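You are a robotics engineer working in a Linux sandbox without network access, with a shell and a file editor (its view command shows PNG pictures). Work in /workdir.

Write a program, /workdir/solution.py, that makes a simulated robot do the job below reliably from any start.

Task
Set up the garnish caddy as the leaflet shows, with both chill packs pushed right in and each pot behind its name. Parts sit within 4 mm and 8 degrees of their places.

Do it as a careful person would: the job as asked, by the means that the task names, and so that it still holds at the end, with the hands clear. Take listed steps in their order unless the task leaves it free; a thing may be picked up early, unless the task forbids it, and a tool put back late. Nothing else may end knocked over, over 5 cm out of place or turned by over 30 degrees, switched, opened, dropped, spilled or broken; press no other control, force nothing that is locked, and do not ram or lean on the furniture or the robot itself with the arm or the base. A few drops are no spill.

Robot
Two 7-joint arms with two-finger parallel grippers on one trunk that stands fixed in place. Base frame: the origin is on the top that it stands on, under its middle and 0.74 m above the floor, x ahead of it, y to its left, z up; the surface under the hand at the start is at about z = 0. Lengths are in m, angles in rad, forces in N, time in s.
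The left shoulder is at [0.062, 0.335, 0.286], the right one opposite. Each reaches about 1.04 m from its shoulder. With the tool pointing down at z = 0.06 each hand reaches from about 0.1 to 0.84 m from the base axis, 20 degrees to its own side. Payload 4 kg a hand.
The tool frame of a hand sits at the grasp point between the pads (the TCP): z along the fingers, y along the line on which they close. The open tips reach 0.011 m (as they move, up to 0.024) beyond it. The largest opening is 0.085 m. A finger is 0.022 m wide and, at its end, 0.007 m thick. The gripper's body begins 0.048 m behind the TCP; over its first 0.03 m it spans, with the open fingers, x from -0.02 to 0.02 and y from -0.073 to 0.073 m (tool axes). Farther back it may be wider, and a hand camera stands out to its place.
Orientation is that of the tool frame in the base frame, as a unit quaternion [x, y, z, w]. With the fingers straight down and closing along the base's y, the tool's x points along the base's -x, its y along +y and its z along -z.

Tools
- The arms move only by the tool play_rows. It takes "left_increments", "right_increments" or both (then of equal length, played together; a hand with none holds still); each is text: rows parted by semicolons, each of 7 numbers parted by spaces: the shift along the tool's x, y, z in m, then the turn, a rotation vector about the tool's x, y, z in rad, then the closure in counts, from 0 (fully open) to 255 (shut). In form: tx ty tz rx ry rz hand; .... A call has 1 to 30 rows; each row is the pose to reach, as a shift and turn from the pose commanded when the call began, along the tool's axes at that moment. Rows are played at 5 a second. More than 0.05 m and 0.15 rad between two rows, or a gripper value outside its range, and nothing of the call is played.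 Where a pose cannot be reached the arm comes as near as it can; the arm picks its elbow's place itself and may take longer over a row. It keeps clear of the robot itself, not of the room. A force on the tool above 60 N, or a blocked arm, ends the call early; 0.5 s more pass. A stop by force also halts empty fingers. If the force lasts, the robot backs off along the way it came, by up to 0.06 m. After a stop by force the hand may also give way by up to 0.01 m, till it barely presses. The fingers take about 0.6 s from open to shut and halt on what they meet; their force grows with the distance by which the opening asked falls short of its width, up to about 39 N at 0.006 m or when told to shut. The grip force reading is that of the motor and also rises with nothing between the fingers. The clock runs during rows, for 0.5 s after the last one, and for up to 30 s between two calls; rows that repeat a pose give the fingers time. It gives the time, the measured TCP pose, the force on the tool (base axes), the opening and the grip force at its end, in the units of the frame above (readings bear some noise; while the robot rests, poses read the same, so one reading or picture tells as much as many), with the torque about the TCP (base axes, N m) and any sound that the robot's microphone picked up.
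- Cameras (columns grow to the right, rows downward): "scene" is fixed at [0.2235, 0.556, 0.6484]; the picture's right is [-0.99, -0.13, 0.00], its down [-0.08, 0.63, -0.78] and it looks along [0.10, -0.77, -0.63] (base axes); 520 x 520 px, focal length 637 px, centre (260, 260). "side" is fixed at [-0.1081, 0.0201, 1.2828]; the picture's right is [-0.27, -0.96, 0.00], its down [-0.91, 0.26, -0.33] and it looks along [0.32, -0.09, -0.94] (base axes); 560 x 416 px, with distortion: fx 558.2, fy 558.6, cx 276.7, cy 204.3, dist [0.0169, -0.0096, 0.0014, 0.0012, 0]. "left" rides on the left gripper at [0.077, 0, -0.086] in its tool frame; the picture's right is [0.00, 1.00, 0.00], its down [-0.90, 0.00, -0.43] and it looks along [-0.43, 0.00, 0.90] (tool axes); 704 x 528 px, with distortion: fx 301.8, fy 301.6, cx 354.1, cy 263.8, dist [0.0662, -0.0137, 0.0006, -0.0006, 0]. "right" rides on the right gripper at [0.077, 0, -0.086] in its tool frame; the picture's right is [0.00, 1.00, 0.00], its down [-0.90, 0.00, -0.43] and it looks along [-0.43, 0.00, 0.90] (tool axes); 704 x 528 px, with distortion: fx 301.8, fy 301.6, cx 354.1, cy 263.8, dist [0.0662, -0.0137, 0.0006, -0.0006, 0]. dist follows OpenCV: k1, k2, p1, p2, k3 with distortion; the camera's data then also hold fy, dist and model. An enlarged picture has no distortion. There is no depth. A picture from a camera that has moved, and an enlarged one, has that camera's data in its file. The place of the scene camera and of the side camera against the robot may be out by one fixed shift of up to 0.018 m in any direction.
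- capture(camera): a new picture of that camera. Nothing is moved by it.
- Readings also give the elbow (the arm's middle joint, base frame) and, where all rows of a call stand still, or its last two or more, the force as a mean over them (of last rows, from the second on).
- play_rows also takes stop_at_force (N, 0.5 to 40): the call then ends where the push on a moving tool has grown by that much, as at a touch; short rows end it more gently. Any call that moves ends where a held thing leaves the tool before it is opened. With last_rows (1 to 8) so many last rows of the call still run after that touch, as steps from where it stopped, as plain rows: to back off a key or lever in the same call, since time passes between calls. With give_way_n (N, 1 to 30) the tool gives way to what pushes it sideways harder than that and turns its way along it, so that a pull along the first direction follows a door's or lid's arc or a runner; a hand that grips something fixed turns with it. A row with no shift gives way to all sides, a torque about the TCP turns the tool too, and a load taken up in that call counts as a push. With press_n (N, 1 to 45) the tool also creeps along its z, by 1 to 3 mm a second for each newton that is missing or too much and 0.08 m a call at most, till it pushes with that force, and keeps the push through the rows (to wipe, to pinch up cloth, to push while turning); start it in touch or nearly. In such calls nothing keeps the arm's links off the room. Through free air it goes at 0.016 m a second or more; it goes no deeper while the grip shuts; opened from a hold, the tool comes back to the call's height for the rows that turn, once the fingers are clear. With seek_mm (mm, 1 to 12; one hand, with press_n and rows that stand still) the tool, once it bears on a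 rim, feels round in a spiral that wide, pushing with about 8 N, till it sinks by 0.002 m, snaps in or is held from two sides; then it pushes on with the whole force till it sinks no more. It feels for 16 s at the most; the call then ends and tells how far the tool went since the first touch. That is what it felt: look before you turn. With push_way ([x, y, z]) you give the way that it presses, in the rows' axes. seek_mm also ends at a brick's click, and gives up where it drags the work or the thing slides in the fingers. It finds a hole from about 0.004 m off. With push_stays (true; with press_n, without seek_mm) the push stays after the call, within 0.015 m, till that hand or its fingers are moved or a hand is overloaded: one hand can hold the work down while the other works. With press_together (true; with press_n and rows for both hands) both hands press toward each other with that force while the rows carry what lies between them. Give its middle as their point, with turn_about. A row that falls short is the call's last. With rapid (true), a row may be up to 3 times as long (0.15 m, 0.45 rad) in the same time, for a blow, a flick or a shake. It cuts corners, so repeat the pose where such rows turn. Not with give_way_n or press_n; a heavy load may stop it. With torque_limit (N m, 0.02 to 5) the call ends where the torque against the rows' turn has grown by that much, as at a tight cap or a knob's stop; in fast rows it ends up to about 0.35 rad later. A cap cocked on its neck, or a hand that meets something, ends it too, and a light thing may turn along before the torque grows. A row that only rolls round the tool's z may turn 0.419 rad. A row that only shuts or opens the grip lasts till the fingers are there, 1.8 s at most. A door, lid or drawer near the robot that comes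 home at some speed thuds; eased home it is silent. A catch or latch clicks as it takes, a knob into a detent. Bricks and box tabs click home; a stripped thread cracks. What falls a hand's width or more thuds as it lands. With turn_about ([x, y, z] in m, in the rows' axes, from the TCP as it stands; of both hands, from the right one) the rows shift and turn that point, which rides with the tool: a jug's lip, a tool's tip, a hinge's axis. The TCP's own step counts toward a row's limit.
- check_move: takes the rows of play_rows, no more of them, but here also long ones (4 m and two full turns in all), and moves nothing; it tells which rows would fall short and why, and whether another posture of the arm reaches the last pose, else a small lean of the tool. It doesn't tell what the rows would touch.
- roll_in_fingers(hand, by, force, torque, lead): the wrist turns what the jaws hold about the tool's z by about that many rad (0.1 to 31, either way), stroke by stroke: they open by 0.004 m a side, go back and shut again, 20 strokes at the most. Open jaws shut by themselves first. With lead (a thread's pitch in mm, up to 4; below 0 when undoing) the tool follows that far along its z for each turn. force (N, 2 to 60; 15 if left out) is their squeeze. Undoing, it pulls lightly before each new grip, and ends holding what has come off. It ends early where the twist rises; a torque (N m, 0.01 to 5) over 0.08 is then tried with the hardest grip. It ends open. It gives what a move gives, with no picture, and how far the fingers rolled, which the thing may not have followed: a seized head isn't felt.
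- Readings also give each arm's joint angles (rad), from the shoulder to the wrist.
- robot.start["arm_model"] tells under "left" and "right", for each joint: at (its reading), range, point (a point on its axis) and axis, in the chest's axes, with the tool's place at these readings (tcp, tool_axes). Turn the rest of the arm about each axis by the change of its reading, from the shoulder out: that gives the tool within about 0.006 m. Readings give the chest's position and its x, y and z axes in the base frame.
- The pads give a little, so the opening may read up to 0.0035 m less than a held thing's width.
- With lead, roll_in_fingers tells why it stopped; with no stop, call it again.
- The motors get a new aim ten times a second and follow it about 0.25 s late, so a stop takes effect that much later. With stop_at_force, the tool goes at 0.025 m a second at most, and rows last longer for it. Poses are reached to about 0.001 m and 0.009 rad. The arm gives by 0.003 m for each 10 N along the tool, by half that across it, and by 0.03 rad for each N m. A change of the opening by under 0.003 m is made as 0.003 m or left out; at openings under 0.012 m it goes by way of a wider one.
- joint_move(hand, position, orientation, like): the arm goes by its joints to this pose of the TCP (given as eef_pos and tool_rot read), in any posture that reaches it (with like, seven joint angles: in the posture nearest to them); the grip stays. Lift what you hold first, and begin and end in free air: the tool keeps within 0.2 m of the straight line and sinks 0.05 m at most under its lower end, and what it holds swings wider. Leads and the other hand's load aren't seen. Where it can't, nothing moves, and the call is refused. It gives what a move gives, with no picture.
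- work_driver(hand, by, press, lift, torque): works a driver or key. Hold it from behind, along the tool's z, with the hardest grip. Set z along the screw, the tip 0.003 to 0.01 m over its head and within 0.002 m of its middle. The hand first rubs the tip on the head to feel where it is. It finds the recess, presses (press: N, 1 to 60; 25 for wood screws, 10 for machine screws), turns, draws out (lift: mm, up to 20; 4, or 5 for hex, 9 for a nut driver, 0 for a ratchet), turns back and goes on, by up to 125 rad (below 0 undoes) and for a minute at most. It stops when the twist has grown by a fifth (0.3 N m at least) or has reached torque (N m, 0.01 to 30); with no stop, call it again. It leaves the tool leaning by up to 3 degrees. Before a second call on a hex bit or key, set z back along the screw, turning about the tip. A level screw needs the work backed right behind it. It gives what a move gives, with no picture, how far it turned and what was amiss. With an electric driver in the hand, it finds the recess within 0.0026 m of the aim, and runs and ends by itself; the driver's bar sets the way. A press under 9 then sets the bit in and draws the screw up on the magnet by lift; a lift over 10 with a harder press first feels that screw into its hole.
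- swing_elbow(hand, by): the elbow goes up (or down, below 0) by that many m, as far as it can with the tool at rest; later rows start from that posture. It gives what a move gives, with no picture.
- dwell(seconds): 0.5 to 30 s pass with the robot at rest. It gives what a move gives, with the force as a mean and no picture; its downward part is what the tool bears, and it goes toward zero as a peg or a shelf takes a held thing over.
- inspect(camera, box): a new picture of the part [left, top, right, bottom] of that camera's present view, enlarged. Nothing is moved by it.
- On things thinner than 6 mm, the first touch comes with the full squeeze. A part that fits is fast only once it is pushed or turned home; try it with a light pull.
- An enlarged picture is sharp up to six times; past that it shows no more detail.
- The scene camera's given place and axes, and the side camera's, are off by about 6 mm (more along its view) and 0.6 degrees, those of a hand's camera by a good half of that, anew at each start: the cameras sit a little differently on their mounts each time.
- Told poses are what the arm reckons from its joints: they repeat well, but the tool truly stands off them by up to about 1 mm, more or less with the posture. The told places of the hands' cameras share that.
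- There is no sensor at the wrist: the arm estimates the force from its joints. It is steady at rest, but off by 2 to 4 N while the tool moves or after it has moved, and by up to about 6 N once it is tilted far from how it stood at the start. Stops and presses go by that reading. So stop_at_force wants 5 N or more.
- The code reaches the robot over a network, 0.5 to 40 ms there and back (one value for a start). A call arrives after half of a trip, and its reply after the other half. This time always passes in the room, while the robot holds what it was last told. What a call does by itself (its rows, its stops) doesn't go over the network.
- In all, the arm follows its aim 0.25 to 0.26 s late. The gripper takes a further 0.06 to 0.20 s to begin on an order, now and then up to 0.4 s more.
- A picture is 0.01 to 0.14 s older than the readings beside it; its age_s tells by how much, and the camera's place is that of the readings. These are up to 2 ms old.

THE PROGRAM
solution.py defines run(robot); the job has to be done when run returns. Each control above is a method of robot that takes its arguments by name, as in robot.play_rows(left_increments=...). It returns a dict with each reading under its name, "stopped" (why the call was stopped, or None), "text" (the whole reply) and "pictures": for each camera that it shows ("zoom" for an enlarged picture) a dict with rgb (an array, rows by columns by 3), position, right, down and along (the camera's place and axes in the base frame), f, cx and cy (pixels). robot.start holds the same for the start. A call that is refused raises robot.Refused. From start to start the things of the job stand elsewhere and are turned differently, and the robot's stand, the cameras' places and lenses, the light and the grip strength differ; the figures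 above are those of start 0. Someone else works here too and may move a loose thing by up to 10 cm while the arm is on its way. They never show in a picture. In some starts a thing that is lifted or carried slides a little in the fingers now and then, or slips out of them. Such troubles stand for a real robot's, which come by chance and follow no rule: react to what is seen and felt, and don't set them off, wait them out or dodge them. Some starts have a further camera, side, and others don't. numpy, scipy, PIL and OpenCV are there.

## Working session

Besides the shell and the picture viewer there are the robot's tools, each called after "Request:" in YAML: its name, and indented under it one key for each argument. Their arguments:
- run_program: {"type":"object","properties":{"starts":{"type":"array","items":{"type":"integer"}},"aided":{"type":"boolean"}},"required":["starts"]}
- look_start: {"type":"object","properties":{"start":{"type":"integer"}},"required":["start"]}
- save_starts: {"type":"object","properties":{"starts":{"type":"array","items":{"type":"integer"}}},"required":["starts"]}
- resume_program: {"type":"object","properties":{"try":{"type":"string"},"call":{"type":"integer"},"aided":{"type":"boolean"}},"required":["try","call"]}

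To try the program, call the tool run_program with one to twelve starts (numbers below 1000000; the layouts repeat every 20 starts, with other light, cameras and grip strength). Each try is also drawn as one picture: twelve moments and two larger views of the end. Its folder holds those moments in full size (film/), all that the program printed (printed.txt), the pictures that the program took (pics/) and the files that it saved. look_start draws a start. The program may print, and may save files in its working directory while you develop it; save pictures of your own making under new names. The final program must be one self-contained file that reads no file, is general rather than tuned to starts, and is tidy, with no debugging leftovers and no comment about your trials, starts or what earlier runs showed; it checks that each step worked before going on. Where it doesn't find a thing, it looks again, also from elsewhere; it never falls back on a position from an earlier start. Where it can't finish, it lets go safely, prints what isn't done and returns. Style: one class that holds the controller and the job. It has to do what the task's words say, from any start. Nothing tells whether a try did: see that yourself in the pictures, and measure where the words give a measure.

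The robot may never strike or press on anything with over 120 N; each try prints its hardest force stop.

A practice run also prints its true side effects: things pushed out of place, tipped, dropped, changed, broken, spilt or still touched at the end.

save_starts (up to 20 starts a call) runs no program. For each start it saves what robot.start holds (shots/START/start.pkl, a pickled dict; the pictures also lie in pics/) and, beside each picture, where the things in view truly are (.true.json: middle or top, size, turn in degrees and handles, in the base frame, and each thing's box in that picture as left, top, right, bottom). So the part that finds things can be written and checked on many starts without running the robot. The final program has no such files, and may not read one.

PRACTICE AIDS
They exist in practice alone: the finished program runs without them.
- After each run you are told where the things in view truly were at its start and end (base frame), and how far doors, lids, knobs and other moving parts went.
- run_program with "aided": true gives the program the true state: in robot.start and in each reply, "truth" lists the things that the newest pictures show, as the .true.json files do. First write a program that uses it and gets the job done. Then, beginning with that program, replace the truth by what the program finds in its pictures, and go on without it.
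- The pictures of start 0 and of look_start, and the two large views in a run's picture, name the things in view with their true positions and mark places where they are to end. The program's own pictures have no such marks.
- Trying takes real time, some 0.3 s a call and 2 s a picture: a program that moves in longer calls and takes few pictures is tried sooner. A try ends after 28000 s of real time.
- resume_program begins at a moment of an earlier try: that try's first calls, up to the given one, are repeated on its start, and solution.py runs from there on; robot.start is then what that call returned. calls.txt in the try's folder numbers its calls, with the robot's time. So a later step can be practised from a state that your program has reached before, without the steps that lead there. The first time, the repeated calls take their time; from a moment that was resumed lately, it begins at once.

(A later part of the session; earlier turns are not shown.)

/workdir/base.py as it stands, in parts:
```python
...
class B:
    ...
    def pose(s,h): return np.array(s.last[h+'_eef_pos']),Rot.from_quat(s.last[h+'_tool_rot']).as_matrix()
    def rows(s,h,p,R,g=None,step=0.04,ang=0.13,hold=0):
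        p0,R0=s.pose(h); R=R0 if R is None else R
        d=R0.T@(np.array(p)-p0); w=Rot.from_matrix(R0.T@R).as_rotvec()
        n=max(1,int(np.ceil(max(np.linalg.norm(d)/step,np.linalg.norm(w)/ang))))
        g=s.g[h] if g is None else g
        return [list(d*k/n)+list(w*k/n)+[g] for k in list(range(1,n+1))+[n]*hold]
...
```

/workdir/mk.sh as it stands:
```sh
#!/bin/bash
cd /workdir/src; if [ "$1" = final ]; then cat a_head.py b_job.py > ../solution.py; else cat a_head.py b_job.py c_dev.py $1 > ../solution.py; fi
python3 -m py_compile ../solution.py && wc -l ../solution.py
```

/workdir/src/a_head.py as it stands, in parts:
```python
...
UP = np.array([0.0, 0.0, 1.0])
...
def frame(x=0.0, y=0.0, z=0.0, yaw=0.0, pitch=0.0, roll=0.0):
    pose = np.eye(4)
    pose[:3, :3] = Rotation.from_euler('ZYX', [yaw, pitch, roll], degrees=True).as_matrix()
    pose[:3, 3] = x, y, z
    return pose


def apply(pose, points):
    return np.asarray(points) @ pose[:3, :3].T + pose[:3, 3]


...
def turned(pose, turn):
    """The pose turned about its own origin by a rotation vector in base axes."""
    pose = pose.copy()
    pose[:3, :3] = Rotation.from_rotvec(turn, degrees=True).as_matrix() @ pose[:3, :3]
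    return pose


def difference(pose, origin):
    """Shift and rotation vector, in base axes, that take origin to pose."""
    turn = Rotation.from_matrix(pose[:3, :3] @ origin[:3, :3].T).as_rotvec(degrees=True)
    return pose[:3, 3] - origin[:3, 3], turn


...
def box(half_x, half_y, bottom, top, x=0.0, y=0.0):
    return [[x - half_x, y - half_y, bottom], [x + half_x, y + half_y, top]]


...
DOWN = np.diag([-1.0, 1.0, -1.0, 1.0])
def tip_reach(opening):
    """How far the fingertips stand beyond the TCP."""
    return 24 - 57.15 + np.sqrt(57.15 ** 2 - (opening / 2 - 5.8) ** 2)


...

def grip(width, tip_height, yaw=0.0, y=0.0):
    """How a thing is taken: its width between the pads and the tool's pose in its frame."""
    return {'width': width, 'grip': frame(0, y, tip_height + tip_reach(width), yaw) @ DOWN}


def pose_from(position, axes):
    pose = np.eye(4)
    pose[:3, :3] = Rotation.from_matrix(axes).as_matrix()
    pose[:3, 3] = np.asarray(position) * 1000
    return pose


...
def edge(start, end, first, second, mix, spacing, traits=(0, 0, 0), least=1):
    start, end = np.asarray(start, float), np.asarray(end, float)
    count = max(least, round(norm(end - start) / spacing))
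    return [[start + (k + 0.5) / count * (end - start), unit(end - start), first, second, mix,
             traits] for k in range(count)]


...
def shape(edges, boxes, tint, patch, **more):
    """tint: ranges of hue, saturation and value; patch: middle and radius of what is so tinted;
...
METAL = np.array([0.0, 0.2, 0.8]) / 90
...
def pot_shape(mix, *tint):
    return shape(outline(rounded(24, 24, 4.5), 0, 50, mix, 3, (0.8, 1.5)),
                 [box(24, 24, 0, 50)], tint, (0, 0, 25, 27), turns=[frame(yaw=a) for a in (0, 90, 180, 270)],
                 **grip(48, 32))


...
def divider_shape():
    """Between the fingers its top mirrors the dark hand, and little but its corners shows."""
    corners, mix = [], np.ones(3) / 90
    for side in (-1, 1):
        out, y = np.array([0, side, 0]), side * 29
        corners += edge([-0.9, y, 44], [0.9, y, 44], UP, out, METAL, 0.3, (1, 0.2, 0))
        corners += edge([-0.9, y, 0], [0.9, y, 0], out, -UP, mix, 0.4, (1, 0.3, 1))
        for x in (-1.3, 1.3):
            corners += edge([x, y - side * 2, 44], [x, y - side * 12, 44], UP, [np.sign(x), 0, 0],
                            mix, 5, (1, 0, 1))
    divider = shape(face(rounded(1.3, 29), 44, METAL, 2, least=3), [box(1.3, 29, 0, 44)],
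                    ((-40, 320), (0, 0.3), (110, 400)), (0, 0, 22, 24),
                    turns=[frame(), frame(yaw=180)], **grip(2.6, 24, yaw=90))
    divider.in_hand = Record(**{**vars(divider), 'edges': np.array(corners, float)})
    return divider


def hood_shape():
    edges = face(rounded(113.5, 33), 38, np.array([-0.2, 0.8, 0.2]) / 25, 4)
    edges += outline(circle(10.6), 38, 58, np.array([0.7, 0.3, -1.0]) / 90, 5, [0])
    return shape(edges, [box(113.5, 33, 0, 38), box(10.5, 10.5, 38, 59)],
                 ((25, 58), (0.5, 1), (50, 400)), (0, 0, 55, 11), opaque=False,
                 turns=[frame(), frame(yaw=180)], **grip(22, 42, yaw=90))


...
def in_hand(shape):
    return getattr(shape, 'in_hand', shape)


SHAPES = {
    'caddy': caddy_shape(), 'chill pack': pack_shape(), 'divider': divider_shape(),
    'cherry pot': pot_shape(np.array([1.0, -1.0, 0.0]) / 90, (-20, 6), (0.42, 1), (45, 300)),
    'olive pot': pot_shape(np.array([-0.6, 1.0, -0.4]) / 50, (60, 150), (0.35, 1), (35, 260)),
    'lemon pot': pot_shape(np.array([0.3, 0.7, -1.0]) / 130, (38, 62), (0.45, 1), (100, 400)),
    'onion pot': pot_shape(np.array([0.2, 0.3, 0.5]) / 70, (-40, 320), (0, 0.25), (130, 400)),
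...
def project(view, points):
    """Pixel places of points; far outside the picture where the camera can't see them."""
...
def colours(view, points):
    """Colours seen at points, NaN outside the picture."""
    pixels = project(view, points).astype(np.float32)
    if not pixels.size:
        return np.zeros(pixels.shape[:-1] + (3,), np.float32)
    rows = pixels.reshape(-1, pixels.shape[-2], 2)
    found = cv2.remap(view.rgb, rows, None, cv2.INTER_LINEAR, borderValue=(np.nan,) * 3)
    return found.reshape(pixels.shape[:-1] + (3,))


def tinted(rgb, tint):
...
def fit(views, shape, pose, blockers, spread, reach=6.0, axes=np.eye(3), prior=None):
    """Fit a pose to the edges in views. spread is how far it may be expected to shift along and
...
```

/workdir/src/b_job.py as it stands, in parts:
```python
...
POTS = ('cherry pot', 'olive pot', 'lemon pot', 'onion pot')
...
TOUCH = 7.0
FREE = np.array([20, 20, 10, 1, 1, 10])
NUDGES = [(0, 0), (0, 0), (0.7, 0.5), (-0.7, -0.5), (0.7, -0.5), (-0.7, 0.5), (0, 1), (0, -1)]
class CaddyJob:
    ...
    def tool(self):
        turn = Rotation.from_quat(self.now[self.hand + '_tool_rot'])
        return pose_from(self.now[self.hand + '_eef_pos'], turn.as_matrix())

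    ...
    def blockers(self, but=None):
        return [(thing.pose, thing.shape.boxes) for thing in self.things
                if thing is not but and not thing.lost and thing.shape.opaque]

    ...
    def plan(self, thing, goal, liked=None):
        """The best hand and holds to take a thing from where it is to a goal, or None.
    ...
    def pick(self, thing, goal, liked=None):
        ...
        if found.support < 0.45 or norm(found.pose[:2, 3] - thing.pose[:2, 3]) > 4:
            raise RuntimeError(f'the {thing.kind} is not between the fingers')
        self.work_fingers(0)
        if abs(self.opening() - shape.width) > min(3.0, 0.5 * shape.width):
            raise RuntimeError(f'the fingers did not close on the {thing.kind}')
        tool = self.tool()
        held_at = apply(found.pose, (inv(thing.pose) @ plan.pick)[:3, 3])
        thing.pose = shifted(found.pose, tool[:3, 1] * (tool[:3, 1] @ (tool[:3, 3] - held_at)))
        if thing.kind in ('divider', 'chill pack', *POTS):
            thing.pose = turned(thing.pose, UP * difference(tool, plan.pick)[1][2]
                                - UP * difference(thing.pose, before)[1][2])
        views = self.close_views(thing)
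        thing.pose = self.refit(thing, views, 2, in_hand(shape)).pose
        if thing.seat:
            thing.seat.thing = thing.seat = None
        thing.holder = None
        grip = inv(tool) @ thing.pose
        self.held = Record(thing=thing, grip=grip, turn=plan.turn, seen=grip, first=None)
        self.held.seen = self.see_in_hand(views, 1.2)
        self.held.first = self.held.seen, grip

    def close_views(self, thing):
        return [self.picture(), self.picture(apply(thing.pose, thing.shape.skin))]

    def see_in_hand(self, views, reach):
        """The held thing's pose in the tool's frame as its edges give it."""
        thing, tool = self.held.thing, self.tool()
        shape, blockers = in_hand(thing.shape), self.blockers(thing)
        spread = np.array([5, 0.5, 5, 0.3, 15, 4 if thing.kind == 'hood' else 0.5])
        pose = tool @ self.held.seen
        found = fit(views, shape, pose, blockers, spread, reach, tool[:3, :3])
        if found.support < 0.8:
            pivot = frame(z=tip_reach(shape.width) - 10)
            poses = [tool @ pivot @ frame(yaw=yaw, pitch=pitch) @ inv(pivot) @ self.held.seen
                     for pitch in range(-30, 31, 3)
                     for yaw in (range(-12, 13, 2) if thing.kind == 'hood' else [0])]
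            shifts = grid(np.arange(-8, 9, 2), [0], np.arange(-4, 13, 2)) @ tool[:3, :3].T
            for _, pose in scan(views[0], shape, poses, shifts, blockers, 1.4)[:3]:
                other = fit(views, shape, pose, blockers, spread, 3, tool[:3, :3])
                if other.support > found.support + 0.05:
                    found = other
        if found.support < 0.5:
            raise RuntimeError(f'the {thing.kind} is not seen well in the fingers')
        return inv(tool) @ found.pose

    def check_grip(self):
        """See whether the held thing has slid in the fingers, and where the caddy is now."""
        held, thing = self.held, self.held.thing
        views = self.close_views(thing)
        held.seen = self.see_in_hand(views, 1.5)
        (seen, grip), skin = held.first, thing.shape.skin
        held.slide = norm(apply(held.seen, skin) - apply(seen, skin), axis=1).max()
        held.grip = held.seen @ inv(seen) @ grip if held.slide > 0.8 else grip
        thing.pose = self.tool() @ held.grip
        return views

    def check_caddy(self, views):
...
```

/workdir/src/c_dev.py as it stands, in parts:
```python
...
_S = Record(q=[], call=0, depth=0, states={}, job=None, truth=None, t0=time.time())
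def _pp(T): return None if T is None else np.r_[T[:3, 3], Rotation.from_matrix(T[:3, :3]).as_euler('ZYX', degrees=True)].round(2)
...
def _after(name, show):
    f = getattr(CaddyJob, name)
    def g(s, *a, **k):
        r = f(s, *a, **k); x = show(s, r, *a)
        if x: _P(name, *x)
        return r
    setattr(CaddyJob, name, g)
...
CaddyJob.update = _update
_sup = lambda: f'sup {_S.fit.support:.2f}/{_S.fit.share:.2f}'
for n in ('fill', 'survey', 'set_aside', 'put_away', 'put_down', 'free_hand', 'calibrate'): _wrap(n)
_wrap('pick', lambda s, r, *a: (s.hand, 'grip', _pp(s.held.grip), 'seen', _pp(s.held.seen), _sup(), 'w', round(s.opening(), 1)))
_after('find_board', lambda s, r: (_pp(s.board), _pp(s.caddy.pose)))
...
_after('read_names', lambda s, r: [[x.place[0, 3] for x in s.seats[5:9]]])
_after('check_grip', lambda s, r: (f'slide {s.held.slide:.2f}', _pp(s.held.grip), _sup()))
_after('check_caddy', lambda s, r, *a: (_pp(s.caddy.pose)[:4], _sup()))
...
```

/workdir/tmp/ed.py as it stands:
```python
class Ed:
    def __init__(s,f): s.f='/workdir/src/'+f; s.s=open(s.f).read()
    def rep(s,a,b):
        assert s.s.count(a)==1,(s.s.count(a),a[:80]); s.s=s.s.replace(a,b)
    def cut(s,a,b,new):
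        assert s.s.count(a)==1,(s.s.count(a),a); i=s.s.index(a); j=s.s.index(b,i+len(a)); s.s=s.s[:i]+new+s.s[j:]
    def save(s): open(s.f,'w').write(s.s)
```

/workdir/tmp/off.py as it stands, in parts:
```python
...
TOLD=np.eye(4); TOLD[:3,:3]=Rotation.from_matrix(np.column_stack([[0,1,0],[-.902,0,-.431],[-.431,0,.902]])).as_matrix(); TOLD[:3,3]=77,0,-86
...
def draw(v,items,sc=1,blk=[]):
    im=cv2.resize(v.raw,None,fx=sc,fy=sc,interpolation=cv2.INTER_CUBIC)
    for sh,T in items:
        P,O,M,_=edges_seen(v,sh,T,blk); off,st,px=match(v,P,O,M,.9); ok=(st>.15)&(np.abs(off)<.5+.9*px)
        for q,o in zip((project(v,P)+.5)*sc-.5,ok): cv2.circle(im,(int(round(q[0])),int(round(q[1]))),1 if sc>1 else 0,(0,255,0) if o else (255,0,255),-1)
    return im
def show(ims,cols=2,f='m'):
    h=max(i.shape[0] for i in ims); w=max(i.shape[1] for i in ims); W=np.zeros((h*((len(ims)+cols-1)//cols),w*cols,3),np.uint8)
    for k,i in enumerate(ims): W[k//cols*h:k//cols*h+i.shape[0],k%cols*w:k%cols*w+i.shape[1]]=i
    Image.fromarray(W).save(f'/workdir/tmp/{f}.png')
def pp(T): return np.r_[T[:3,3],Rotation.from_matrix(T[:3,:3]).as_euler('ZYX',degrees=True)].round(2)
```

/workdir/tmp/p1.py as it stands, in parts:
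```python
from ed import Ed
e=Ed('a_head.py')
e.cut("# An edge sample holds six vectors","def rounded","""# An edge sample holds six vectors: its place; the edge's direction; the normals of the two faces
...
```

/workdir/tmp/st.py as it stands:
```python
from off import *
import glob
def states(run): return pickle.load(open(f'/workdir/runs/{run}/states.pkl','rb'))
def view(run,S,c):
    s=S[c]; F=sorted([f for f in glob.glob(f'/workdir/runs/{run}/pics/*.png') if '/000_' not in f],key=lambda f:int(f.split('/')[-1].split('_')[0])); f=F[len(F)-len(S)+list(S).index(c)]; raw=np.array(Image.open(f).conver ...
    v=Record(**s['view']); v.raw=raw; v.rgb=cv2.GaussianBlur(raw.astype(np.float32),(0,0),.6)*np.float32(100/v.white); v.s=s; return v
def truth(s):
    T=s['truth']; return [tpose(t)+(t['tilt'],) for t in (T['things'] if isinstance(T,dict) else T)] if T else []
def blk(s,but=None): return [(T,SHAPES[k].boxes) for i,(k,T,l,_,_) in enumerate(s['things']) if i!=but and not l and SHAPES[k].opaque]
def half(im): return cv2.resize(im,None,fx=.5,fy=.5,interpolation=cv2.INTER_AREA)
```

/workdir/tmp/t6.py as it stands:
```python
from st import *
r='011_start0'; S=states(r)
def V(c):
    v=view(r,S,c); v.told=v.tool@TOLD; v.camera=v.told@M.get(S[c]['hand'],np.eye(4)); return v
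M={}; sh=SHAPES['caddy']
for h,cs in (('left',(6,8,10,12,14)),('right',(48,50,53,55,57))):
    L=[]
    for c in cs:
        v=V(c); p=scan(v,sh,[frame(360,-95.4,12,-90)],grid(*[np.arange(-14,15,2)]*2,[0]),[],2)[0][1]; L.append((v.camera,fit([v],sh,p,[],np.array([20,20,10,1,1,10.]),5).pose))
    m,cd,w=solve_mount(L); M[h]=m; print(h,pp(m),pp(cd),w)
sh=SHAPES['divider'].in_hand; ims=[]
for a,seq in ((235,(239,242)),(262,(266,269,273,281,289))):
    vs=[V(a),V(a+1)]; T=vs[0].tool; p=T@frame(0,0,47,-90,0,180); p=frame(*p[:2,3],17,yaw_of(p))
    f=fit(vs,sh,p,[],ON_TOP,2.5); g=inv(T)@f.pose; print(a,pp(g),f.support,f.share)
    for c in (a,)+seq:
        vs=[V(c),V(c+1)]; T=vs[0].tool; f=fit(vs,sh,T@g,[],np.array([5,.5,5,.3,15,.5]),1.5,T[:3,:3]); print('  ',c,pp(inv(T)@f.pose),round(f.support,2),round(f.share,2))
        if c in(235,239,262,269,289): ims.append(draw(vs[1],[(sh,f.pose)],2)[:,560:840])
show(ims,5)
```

View /workdir/tmp/m.png

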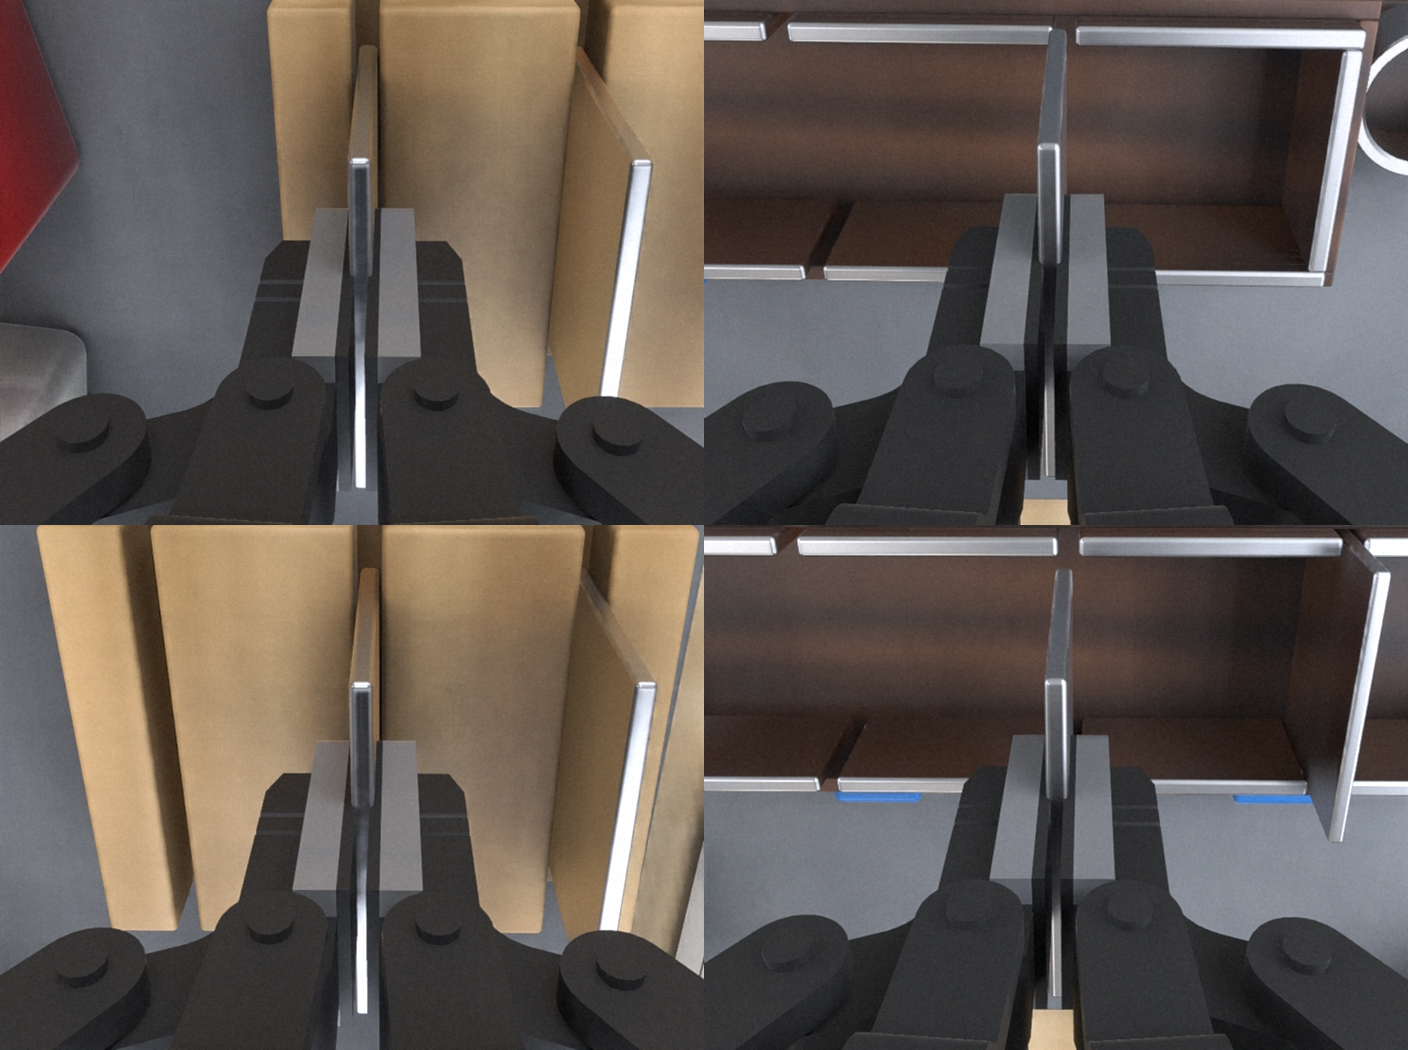

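```bash
cd /workdir/tmp; cat > p2.py <<'E'
from ed import *
e=Ed('a_head.py')
e.cut("        corners += edge([-0.9, y, 44]","    divider = shape(",'''        corners += edge([-0.6, y, 44], [0.6, y, 44], UP, out, METAL, 0.2, (1, 0.2, 0))
        corners += edge([-0.6, y, 0], [0.6, y, 0], out, -UP, mix, 0.3, (1, 0.3, 1))
        for x in (-1.3, 1.3):
            corners += edge([x, y, 20], [x, y, 44], out, [np.sign(x), 0, 0], mix, 8, (1, 0, 1))
''')
e.save()
E
python3 p2.py; python3 t6.py
cat > t8.py <<'E'
from st import *
r='011_start0'; S=states(r)
M={'left':frame(3.85,2.86,-.57,-.09,-.03,.13),'right':frame(.05,-.06,-3.13,.35,-.15,-.11)}
def V(c):
    v=view(r,S,c); v.told=v.tool@TOLD; v.camera=v.told@M[S[c]['hand']]; return v
cs=list(S); ims=[]
for a,b in zip(cs,cs[1:]):
    if b==a+1 and S[b]['zoom'] and not S[a]['zoom'] and S[a]['held']:
        i,g,seen=S[a]['held']; k=S[a]['things'][i][0]
        if k=='divider': continue
        vs=[V(a),V(b)]; T=vs[0].tool; sh=SHAPES[k]
        tr=[(norm(t[1][:3,3]-(T@g)[:3,3]),t[1]) for t in truth(S[b]) if t[0]==k]; tr=min(tr,key=lambda t:t[0])[1] if tr else None
        f=fit(vs,sh,T@g,blk(S[a],i),np.array([5,.5,5,.3,15,.5]),3,T[:3,:3]); print(a,k,pp(inv(T)@f.pose),None if tr is None else pp(inv(T)@tr)[:4],round(f.support,2),round(f.share,2))
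        ims.append(draw(vs[1],[(sh,f.pose)],1))
show(ims[:6],3)
E
python3 t8.py
```

```text
left [ 3.85  2.86 -0.57 -0.09 -0.03  0.13] [360.77 -95.14  12.   -90.17   0.     0.  ] [0.34 0.15 0.35 0.22 0.5 ]
right [ 0.05 -0.06 -3.13  0.35 -0.15 -0.11] [360.05 -94.94  12.   -90.2    0.     0.  ] [0.44 0.23 0.38 0.24 0.3 ]
235 [  -0.58   -0.16   47.23  -89.38    0.   -180.  ] 0.7272727272727273 1.0
   235 [ -0.99  -0.19  48.25 -89.39  -0.   179.98] 0.98 1.0
   239 [ -0.98  -0.4   48.49 -89.5   -0.01 179.83] 0.75 1.0
   242 [ -1.08  -0.2   48.5  -89.4   -0.   179.93] 0.75 1.0
262 [  0.63  -0.01  47.96 -89.73  -0.08 179.6 ] 0.8409090909090909 1.0
   262 [  0.26  -0.03  49.04 -89.75  -0.08 179.45] 0.98 1.0
   266 [  0.18  -0.14  49.35 -89.8   -0.08 179.36] 0.7 1.0
   269 [  0.46  -0.09  49.09 -89.78  -0.09 179.19] 0.75 1.0
   273 [  0.76  -0.01  47.25 -89.73  -0.09 179.81] 0.73 1.0
   281 [  0.8   -0.04  47.25 -89.75  -0.09 179.77] 0.61 1.0
   289 [  0.69  -0.03  47.57 -89.75  -0.08 179.73] 0.64 1.0
38 pick cup [  -1.83    0.14   51.71  -33.3    -1.21 -179.31] [ -2.63   0.16  53.4  164.79] 0.72 1.0
96 chill pack [  35.93    0.19   26.08   89.96   -0.01 -178.72] [36.45 -0.21 25.48 89.43] 0.94 1.0
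116 chill pack [  35.31   -0.09   26.65   89.51   -0.14 -178.98] [35.25 -0.14 25.91 88.97] 0.9 1.0
156 olive pot [   0.7    -0.07   54.11    0.      0.15 -179.69] [ 1.    0.18 53.9  90.  ] 0.72 1.0
179 chill pack [  31.88   -0.1    26.07   89.85   -0.04 -178.96] [32.1  -0.64 24.93 89.85] 0.87 1.0
199 chill pack [  32.5    -0.04   25.7    89.98   -0.25 -179.13] [32.55 -0.57 24.43 89.43] 0.86 1.0
```

View /workdir/tmp/m.png

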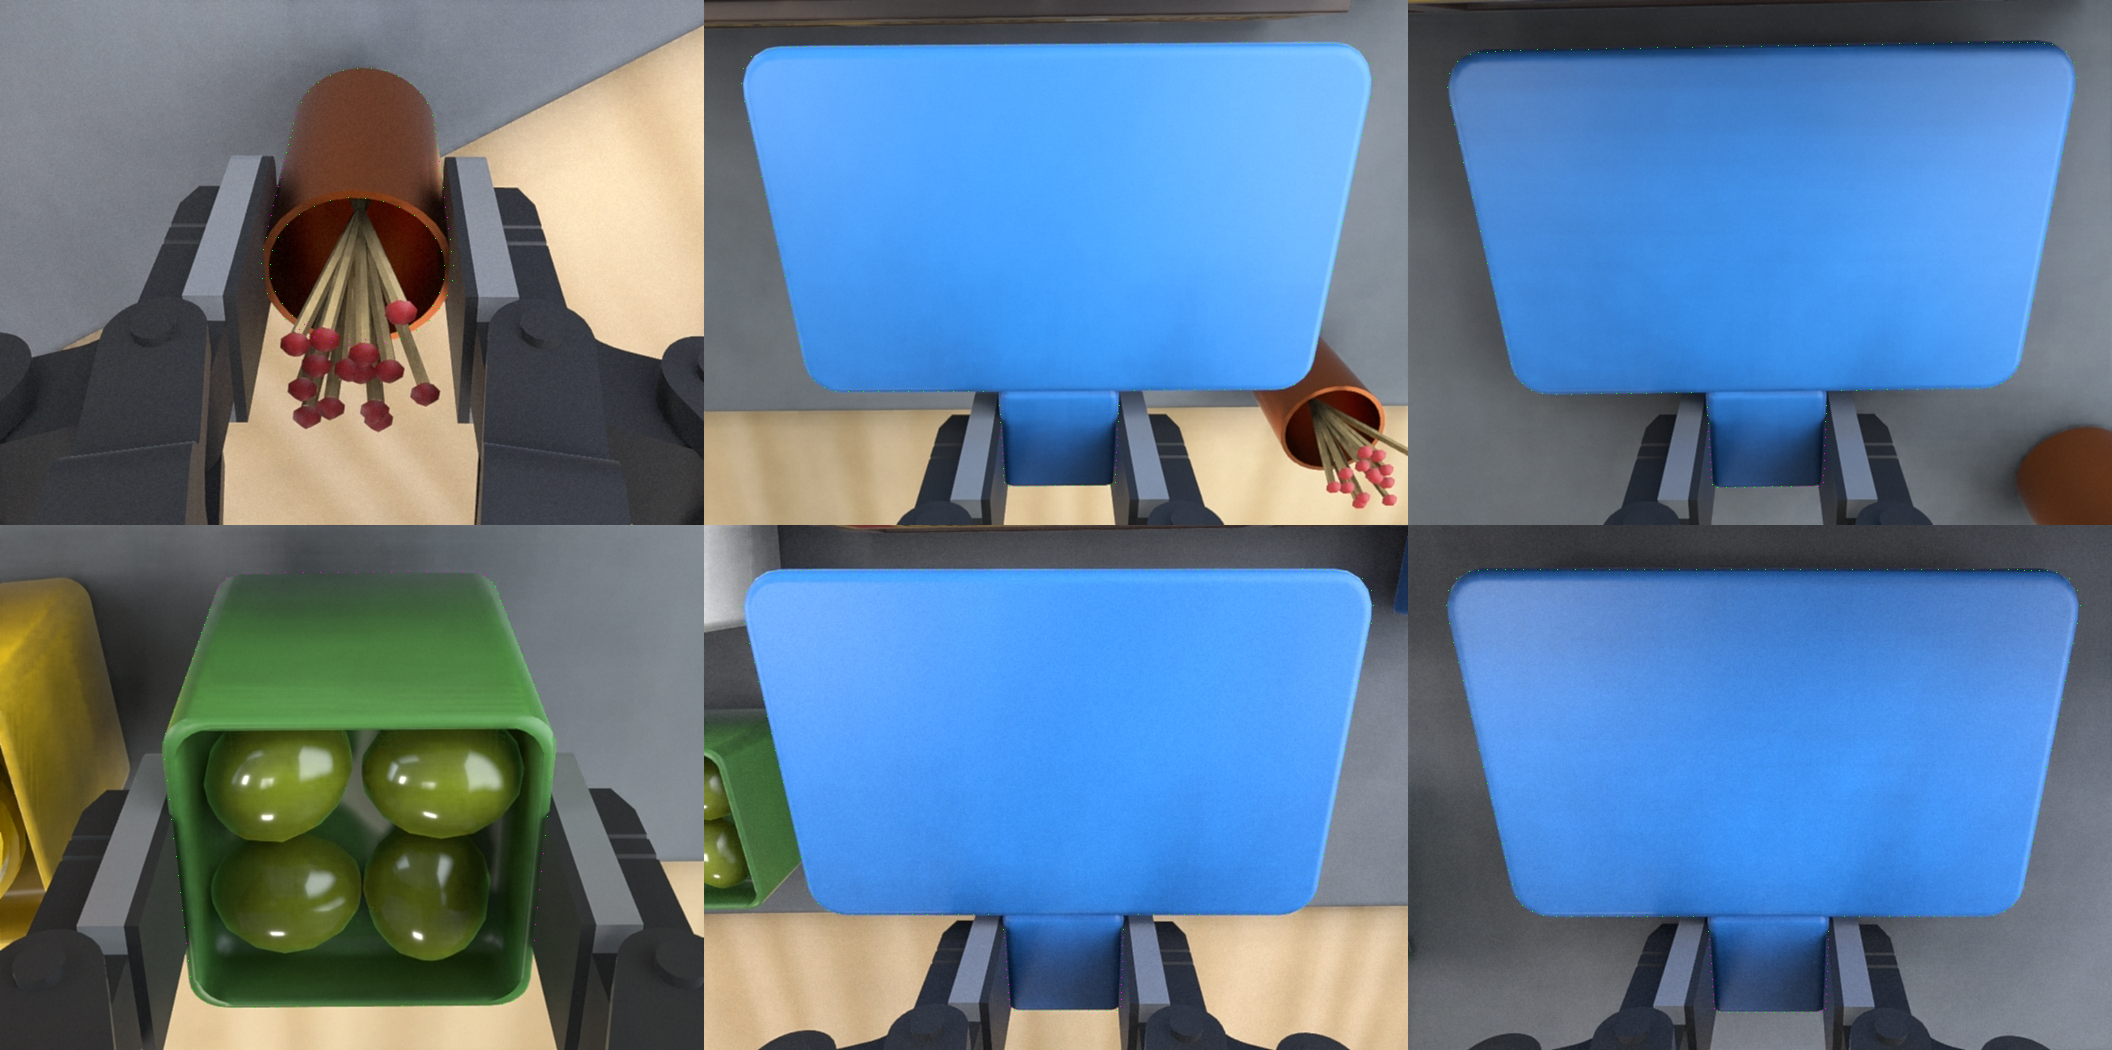

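```bash
cd /workdir/tmp; cat > t9.py <<'E'
from st import *
r='011_start0'; S=states(r)
M={'left':frame(3.85,2.86,-.57,-.09,-.03,.13),'right':frame(.05,-.06,-3.13,.35,-.15,-.11)}
def V(c):
    v=view(r,S,c); v.told=v.tool@TOLD; v.camera=v.told@M[S[c]['hand']]; return v
sh=SHAPES['divider'].in_hand; rows=[[],[],[]]
g=frame(0.26,-0.03,49.04,-89.75,-.08,179.45)
for c in (262,266,269,273,281,289):
    v=V(c+1); T=v.tool; P=T@g
    im=draw(v,[(sh,P)],5)
    for k,p in enumerate(([0,29,0],[0,29,44],[0,-29,44])):
        if (inv(T)@P@[0,29,0,1])[0]<0: p=np.array(p)*[1,-1,1]
        q=((project(v,apply(P,[p]))[0]+.5)*5).astype(int); rows[k].append(im[q[1]-100:q[1]+100,q[0]-100:q[0]+100])
show(sum(rows,[]),6)
E
python3 t9.py
```

```text
(no output)
```

View /workdir/tmp/m.png

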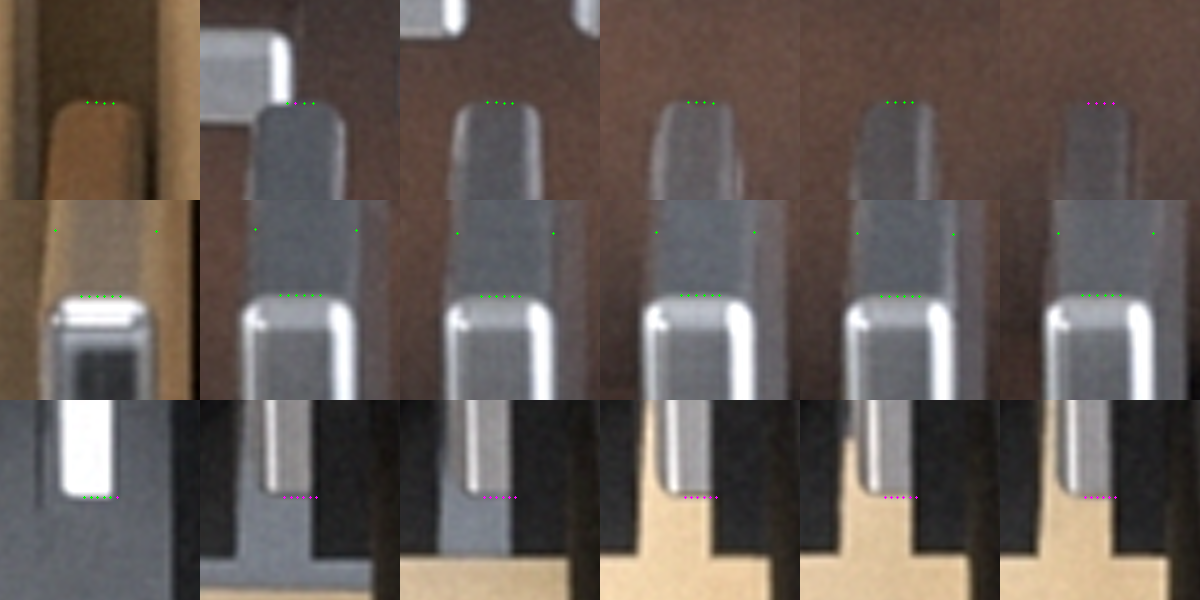

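```bash
cd /workdir/tmp; cat > p3.py <<'E'
from ed import *
e=Ed('a_head.py')
e.cut("    corners, mix = [], np.ones(3) / 90","    divider = shape(",'''    corners, mix = [], np.ones(3) / 55
    for side in (-1, 1):
        out, y = np.array([0, side, 0]), side * 29
        corners += edge([-0.6, y, 44], [0.6, y, 44], out, UP, -METAL, 0.2, (1, 0, 0))
        corners += edge([-0.9, y, 44], [0.9, y, 44], UP, out, mix, 0.3, (0, 0.4, 1))
        corners += edge([-0.6, y, 0], [0.6, y, 0], out, -UP, mix, 0.25, (1, 0.3, 1))
        for x in (-1.3, 1.3):
            corners += edge([x, y, 20], [x, y, 44], out, [np.sign(x), 0, 0], mix, 8, (1, 0, 1))
''')
e.rep('''                 [box(24, 24, 0, 50)], tint, (0, 0, 25, 27), turns=[frame(yaw=a) for a in (0, 90, 180, 270)],
                 **grip(48, 32))''','''                 [box(24, 24, 0, 50)], tint, (0, 0, 25, 27),
                 turns=[frame(yaw=a) for a in (0, 90, 180, 270)], **grip(48, 32))''')
e.save()
e=Ed('b_job.py')
e.rep('''        self.held = Record(thing=thing, grip=grip, turn=plan.turn, seen=grip, first=None)
        self.held.seen = self.see_in_hand(views, 1.2)
        self.held.first = self.held.seen, grip
''','''        self.held = Record(thing=thing, grip=grip, turn=plan.turn, seen=grip)
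        self.held.seen = inv(tool) @ self.see_in_hand(views, 1.2).pose
''')
e.rep('''"""The held thing's pose in the tool's frame as its edges give it."""''','''"""Fit the held thing, which can shift and swing only between the pads."""''')
e.rep("found.support + 0.05:","found.support + 0.1:")
e.rep("        return inv(tool) @ found.pose\n\n    def check_grip","        return found\n\n    def check_grip")
e.cut('''        """See whether the held thing has slid''',"        return views\n",'''        """See whether the held thing has slid in the fingers; gives the views."""
        held, thing, tool = self.held, self.held.thing, self.tool()
        views = self.close_views(thing)
        found = self.see_in_hand(views, 1.5)
        still = fit(views, in_hand(thing.shape), tool @ held.seen, self.blockers(thing), FIXED, 0.9)
        if found.support > still.support + 0.08:
            seen = inv(tool) @ found.pose
            held.grip, held.seen = seen @ inv(held.seen) @ held.grip, seen
            thing.pose = tool @ held.grip
''')
e.rep("FREE = np.array([20, 20, 10, 1, 1, 10])","FREE, FIXED = np.array([20, 20, 10, 1, 1, 10]), np.full(6, 0.01)")
e.save()
e=Ed('c_dev.py')
e.rep("(f'slide {s.held.slide:.2f}', _pp(s.held.grip), _sup())","(_pp(s.held.grip), 'still', _sup(), 'free', _pp(inv(s.tool()) @ _S.free.pose), f'{_S.free.support:.2f}', _tr(s))")
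e.rep("_sup = lambda","""def _tr(s):
    T = _S.truth; T = (T['things'] if isinstance(T, dict) else T) if T else []
    k = {'hood': 'clear hood'}.get(s.held.thing.kind, s.held.thing.kind); m = apply(s.held.thing.pose, s.held.thing.shape.middle)
    T = sorted([t for t in T if t['name'] == k], key=lambda t: norm(np.array(t['centre']) * 1000 - m))
    return f"true-est {((np.array(T[0]['centre']) * 1000 - m) @ s.tool()[:3, :3]).round(1)} tilt {T[0]['tilt']}" if T else ''
_after('see_in_hand', lambda s, r, *a: setattr(_S, 'free', r))
_sup = lambda""")
e.rep("'seen', _pp(s.held.seen), _sup(),","'seen', _pp(s.held.seen), f'{_S.free.support:.2f}', _tr(s),")
e.save()
E
python3 p3.py; python3 t6.py; cd ..; ./mk.sh
```

```text
left [ 3.85  2.86 -0.57 -0.09 -0.03  0.13] [360.77 -95.14  12.   -90.17   0.     0.  ] [0.34 0.15 0.35 0.22 0.5 ]
right [ 0.05 -0.06 -3.13  0.35 -0.15 -0.11] [360.05 -94.94  12.   -90.2    0.     0.  ] [0.44 0.23 0.38 0.24 0.3 ]
235 [  -0.52   -0.54   47.19  -88.7    -0.   -180.  ] 1.0 0.9130434782608695
   235 [  -1.     -0.57   48.2   -88.71   -0.01 -179.87] 0.98 1.0
   239 [ -1.    -0.74  48.47 -88.8   -0.01 179.99] 0.98 1.0
   242 [  -1.15   -0.56   48.64  -88.71   -0.01 -179.95] 0.96 1.0
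262 [  0.67  -0.14  47.95 -89.47  -0.08 179.6 ] 0.95 0.8695652173913043
   262 [  0.27  -0.16  48.92 -89.48  -0.08 179.62] 1.0 1.0
   266 [  0.15  -0.27  49.34 -89.54  -0.08 179.51] 0.91 1.0
   269 [  0.42  -0.22  49.05 -89.51  -0.09 179.38] 0.89 1.0
   273 [  0.28  -0.16  48.79 -89.48  -0.08 179.66] 1.0 1.0
   281 [  0.29  -0.21  48.89 -89.5   -0.09 179.59] 0.96 1.0
   289 [  0.3   -0.16  48.8  -89.48  -0.08 179.64] 0.98 1.0
1383 ../solution.py
```

```bash
cd /workdir/tmp; cat > p4.py <<'E'
from ed import *
e=Ed('a_head.py')
e.cut("def grip(width","def pose_from",'''def grip(width, tip_height, yaw=0.0, y=0.0, play=0.3):
    """How a thing is taken: its width between the pads, the tool's pose in its frame, and how far
    it may be turned in the pads, which square up what has flat sides."""
    return {'width': width, 'play': play,
            'grip': frame(0, y, tip_height + tip_reach(width), yaw) @ DOWN}


''')
e.rep("**grip(22, 42, yaw=90))","**grip(22, 42, yaw=90, play=4))")
e.save()
e=Ed('b_job.py')
e.cut("        if thing.kind in ('divider', 'chill pack', *POTS):","        if thing.seat:",'''        if shape.play < 1:
            thing.pose = turned(thing.pose, UP * difference(tool, plan.pick)[1][2]
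                                - UP * difference(thing.pose, before)[1][2])
        thing.pose[2, 3] = thing.level
        views, spread = self.close_views(thing), np.array([5, 0.5, 0.4, 0.03, 0.03, shape.play])
        thing.pose = fit(views, in_hand(shape), thing.pose, self.blockers(thing), spread, 2,
                         tool[:3, :3]).pose
''')
e.rep("0.3, 15, 4 if thing.kind == 'hood' else 0.5])","0.3, 15, shape.play])")
e.rep("(range(-12, 13, 2) if thing.kind == 'hood' else [0])","(range(-12, 13, 2) if shape.play > 1 else [0])")
e.save()
E
python3 p4.py; cd ..; ./mk.sh
```

```text
1387 ../solution.py
```

Request:
run_program:
  starts: [0,2]
  aided: true

```text
start 0: the program ran to its end; ended at 924 s after 587 calls; force stops 0; side effects: none; picture: runs/012_start0/film.png
truly, at the start (base frame, m): chill pack middle [0.275, -0.332, 0.02], turned -94.0 degrees; chill pack middle [0.393, -0.334, 0.02], turned -86.0 degrees; divider middle [0.415, 0.125, 0.039], turned 0.0 degrees; divider middle [0.45, 0.125, 0.039], turned 0.0 degrees; divider middle [0.485, 0.125, 0.039], turned 0.0 degrees; cherry pot middle [0.335, 0.145, 0.037], turned -80.0 degrees; olive pot middle [0.257, 0.042, 0.037], turned -56.0 degrees; lemon pot middle [0.243, 0.145, 0.037], turned -85.0 degrees; onion pot middle [0.33, 0.067, 0.037], turned -98.0 degrees; clear hood middle [0.467, -0.085, 0.042], turned -88.0 degrees; pick cup middle [0.25, -0.161, 0.046], turned 166.0 degrees; caddy leaflet middle [0.625, -0.105, 0.133], turned -90.0 degrees; garnish caddy middle [0.36, -0.118, 0.04], turned -90.0 degrees; grey prep board middle [0.355, -0.105, 0.006], turned -90.0 degrees; divider block middle [0.45, 0.125, 0.022], turned -90.0 degrees
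truly, at the end (base frame, m): chill pack middle [0.346, -0.041, 0.026], turned -90.0 degrees; chill pack middle [0.347, -0.149, 0.026], turned -90.0 degrees; divider middle [0.36, -0.149, 0.062], turned -90.0 degrees; divider middle [0.361, -0.095, 0.062], turned -90.0 degrees; divider middle [0.361, -0.041, 0.062], turned -90.0 degrees; cherry pot middle [0.361, -0.016, 0.065], turned -90.0 degrees; olive pot middle [0.36, -0.069, 0.065], turned -90.0 degrees; lemon pot middle [0.36, -0.123, 0.065], turned -90.0 degrees; onion pot middle [0.361, -0.175, 0.065], turned -90.0 degrees; clear hood middle [0.467, -0.085, 0.042], turned -88.0 degrees; pick cup middle [0.361, -0.235, 0.052], turned -13.0 degrees; caddy leaflet middle [0.625, -0.105, 0.133], turned -90.0 degrees; divider block middle [0.45, 0.125, 0.022], turned -90.0 degrees; garnish caddy middle [0.36, -0.118, 0.04], turned -90.0 degrees
Not done: pick cup, hood (the pick cup is not seen in its place).

start 2: the program ran to its end; ended at 774 s after 478 calls; force stops 0; side effects: none; picture: runs/012_start2/film.png
truly, at the start (base frame, m): chill pack middle [0.225, -0.282, 0.02], turned -94.0 degrees; chill pack middle [0.344, -0.33, 0.02], turned 5.0 degrees; divider middle [0.365, 0.175, 0.039], turned 0.0 degrees; divider middle [0.4, 0.175, 0.039], turned 0.0 degrees; divider middle [0.435, 0.175, 0.039], turned 0.0 degrees; cherry pot middle [0.285, 0.195, 0.037], turned -80.0 degrees; olive pot middle [0.172, 0.093, 0.037], turned -176.0 degrees; lemon pot middle [0.195, 0.176, 0.037], turned 141.0 degrees; onion pot middle [0.28, 0.117, 0.037], turned -98.0 degrees; clear hood middle [0.417, -0.035, 0.042], turned -88.0 degrees; pick cup middle [0.201, -0.129, 0.046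], turned -152.0 degrees; caddy leaflet middle [0.575, -0.055, 0.133], turned -90.0 degrees; divider block middle [0.4, 0.175, 0.022], turned -90.0 degrees; garnish caddy middle [0.31, -0.068, 0.04], turned -90.0 degrees; grey prep board middle [0.305, -0.055, 0.006], turned -90.0 degrees
truly, at the end (base frame, m): chill pack middle [0.296, -0.1, 0.026], turned -90.0 degrees; chill pack middle [0.297, 0.01, 0.026], turned -90.0 degrees; divider middle [0.311, -0.099, 0.062], turned -90.0 degrees; divider middle [0.467, 0.174, 0.017], turned -3.0 degrees; divider middle [0.311, -0.044, 0.062], turned -90.0 degrees; cherry pot middle [0.285, 0.195, 0.037], turned -80.0 degrees; olive pot middle [0.172, 0.093, 0.037], turned -176.0 degrees; lemon pot middle [0.195, 0.176, 0.037], turned 141.0 degrees; onion pot middle [0.28, 0.117, 0.037], turned -98.0 degrees; clear hood middle [0.417, -0.035, 0.042], turned -88.0 degrees; pick cup middle [0.171, -0.175, 0.046], turned -162.0 degrees; divider block middle [0.4, 0.175, 0.022], turned -90.0 degrees; caddy leaflet middle [0.575, -0.055, 0.133], turned -90.0 degrees
Not done: divider, cherry pot, olive pot, lemon pot, onion pot, pick cup, hood (the divider is not where it was).
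```

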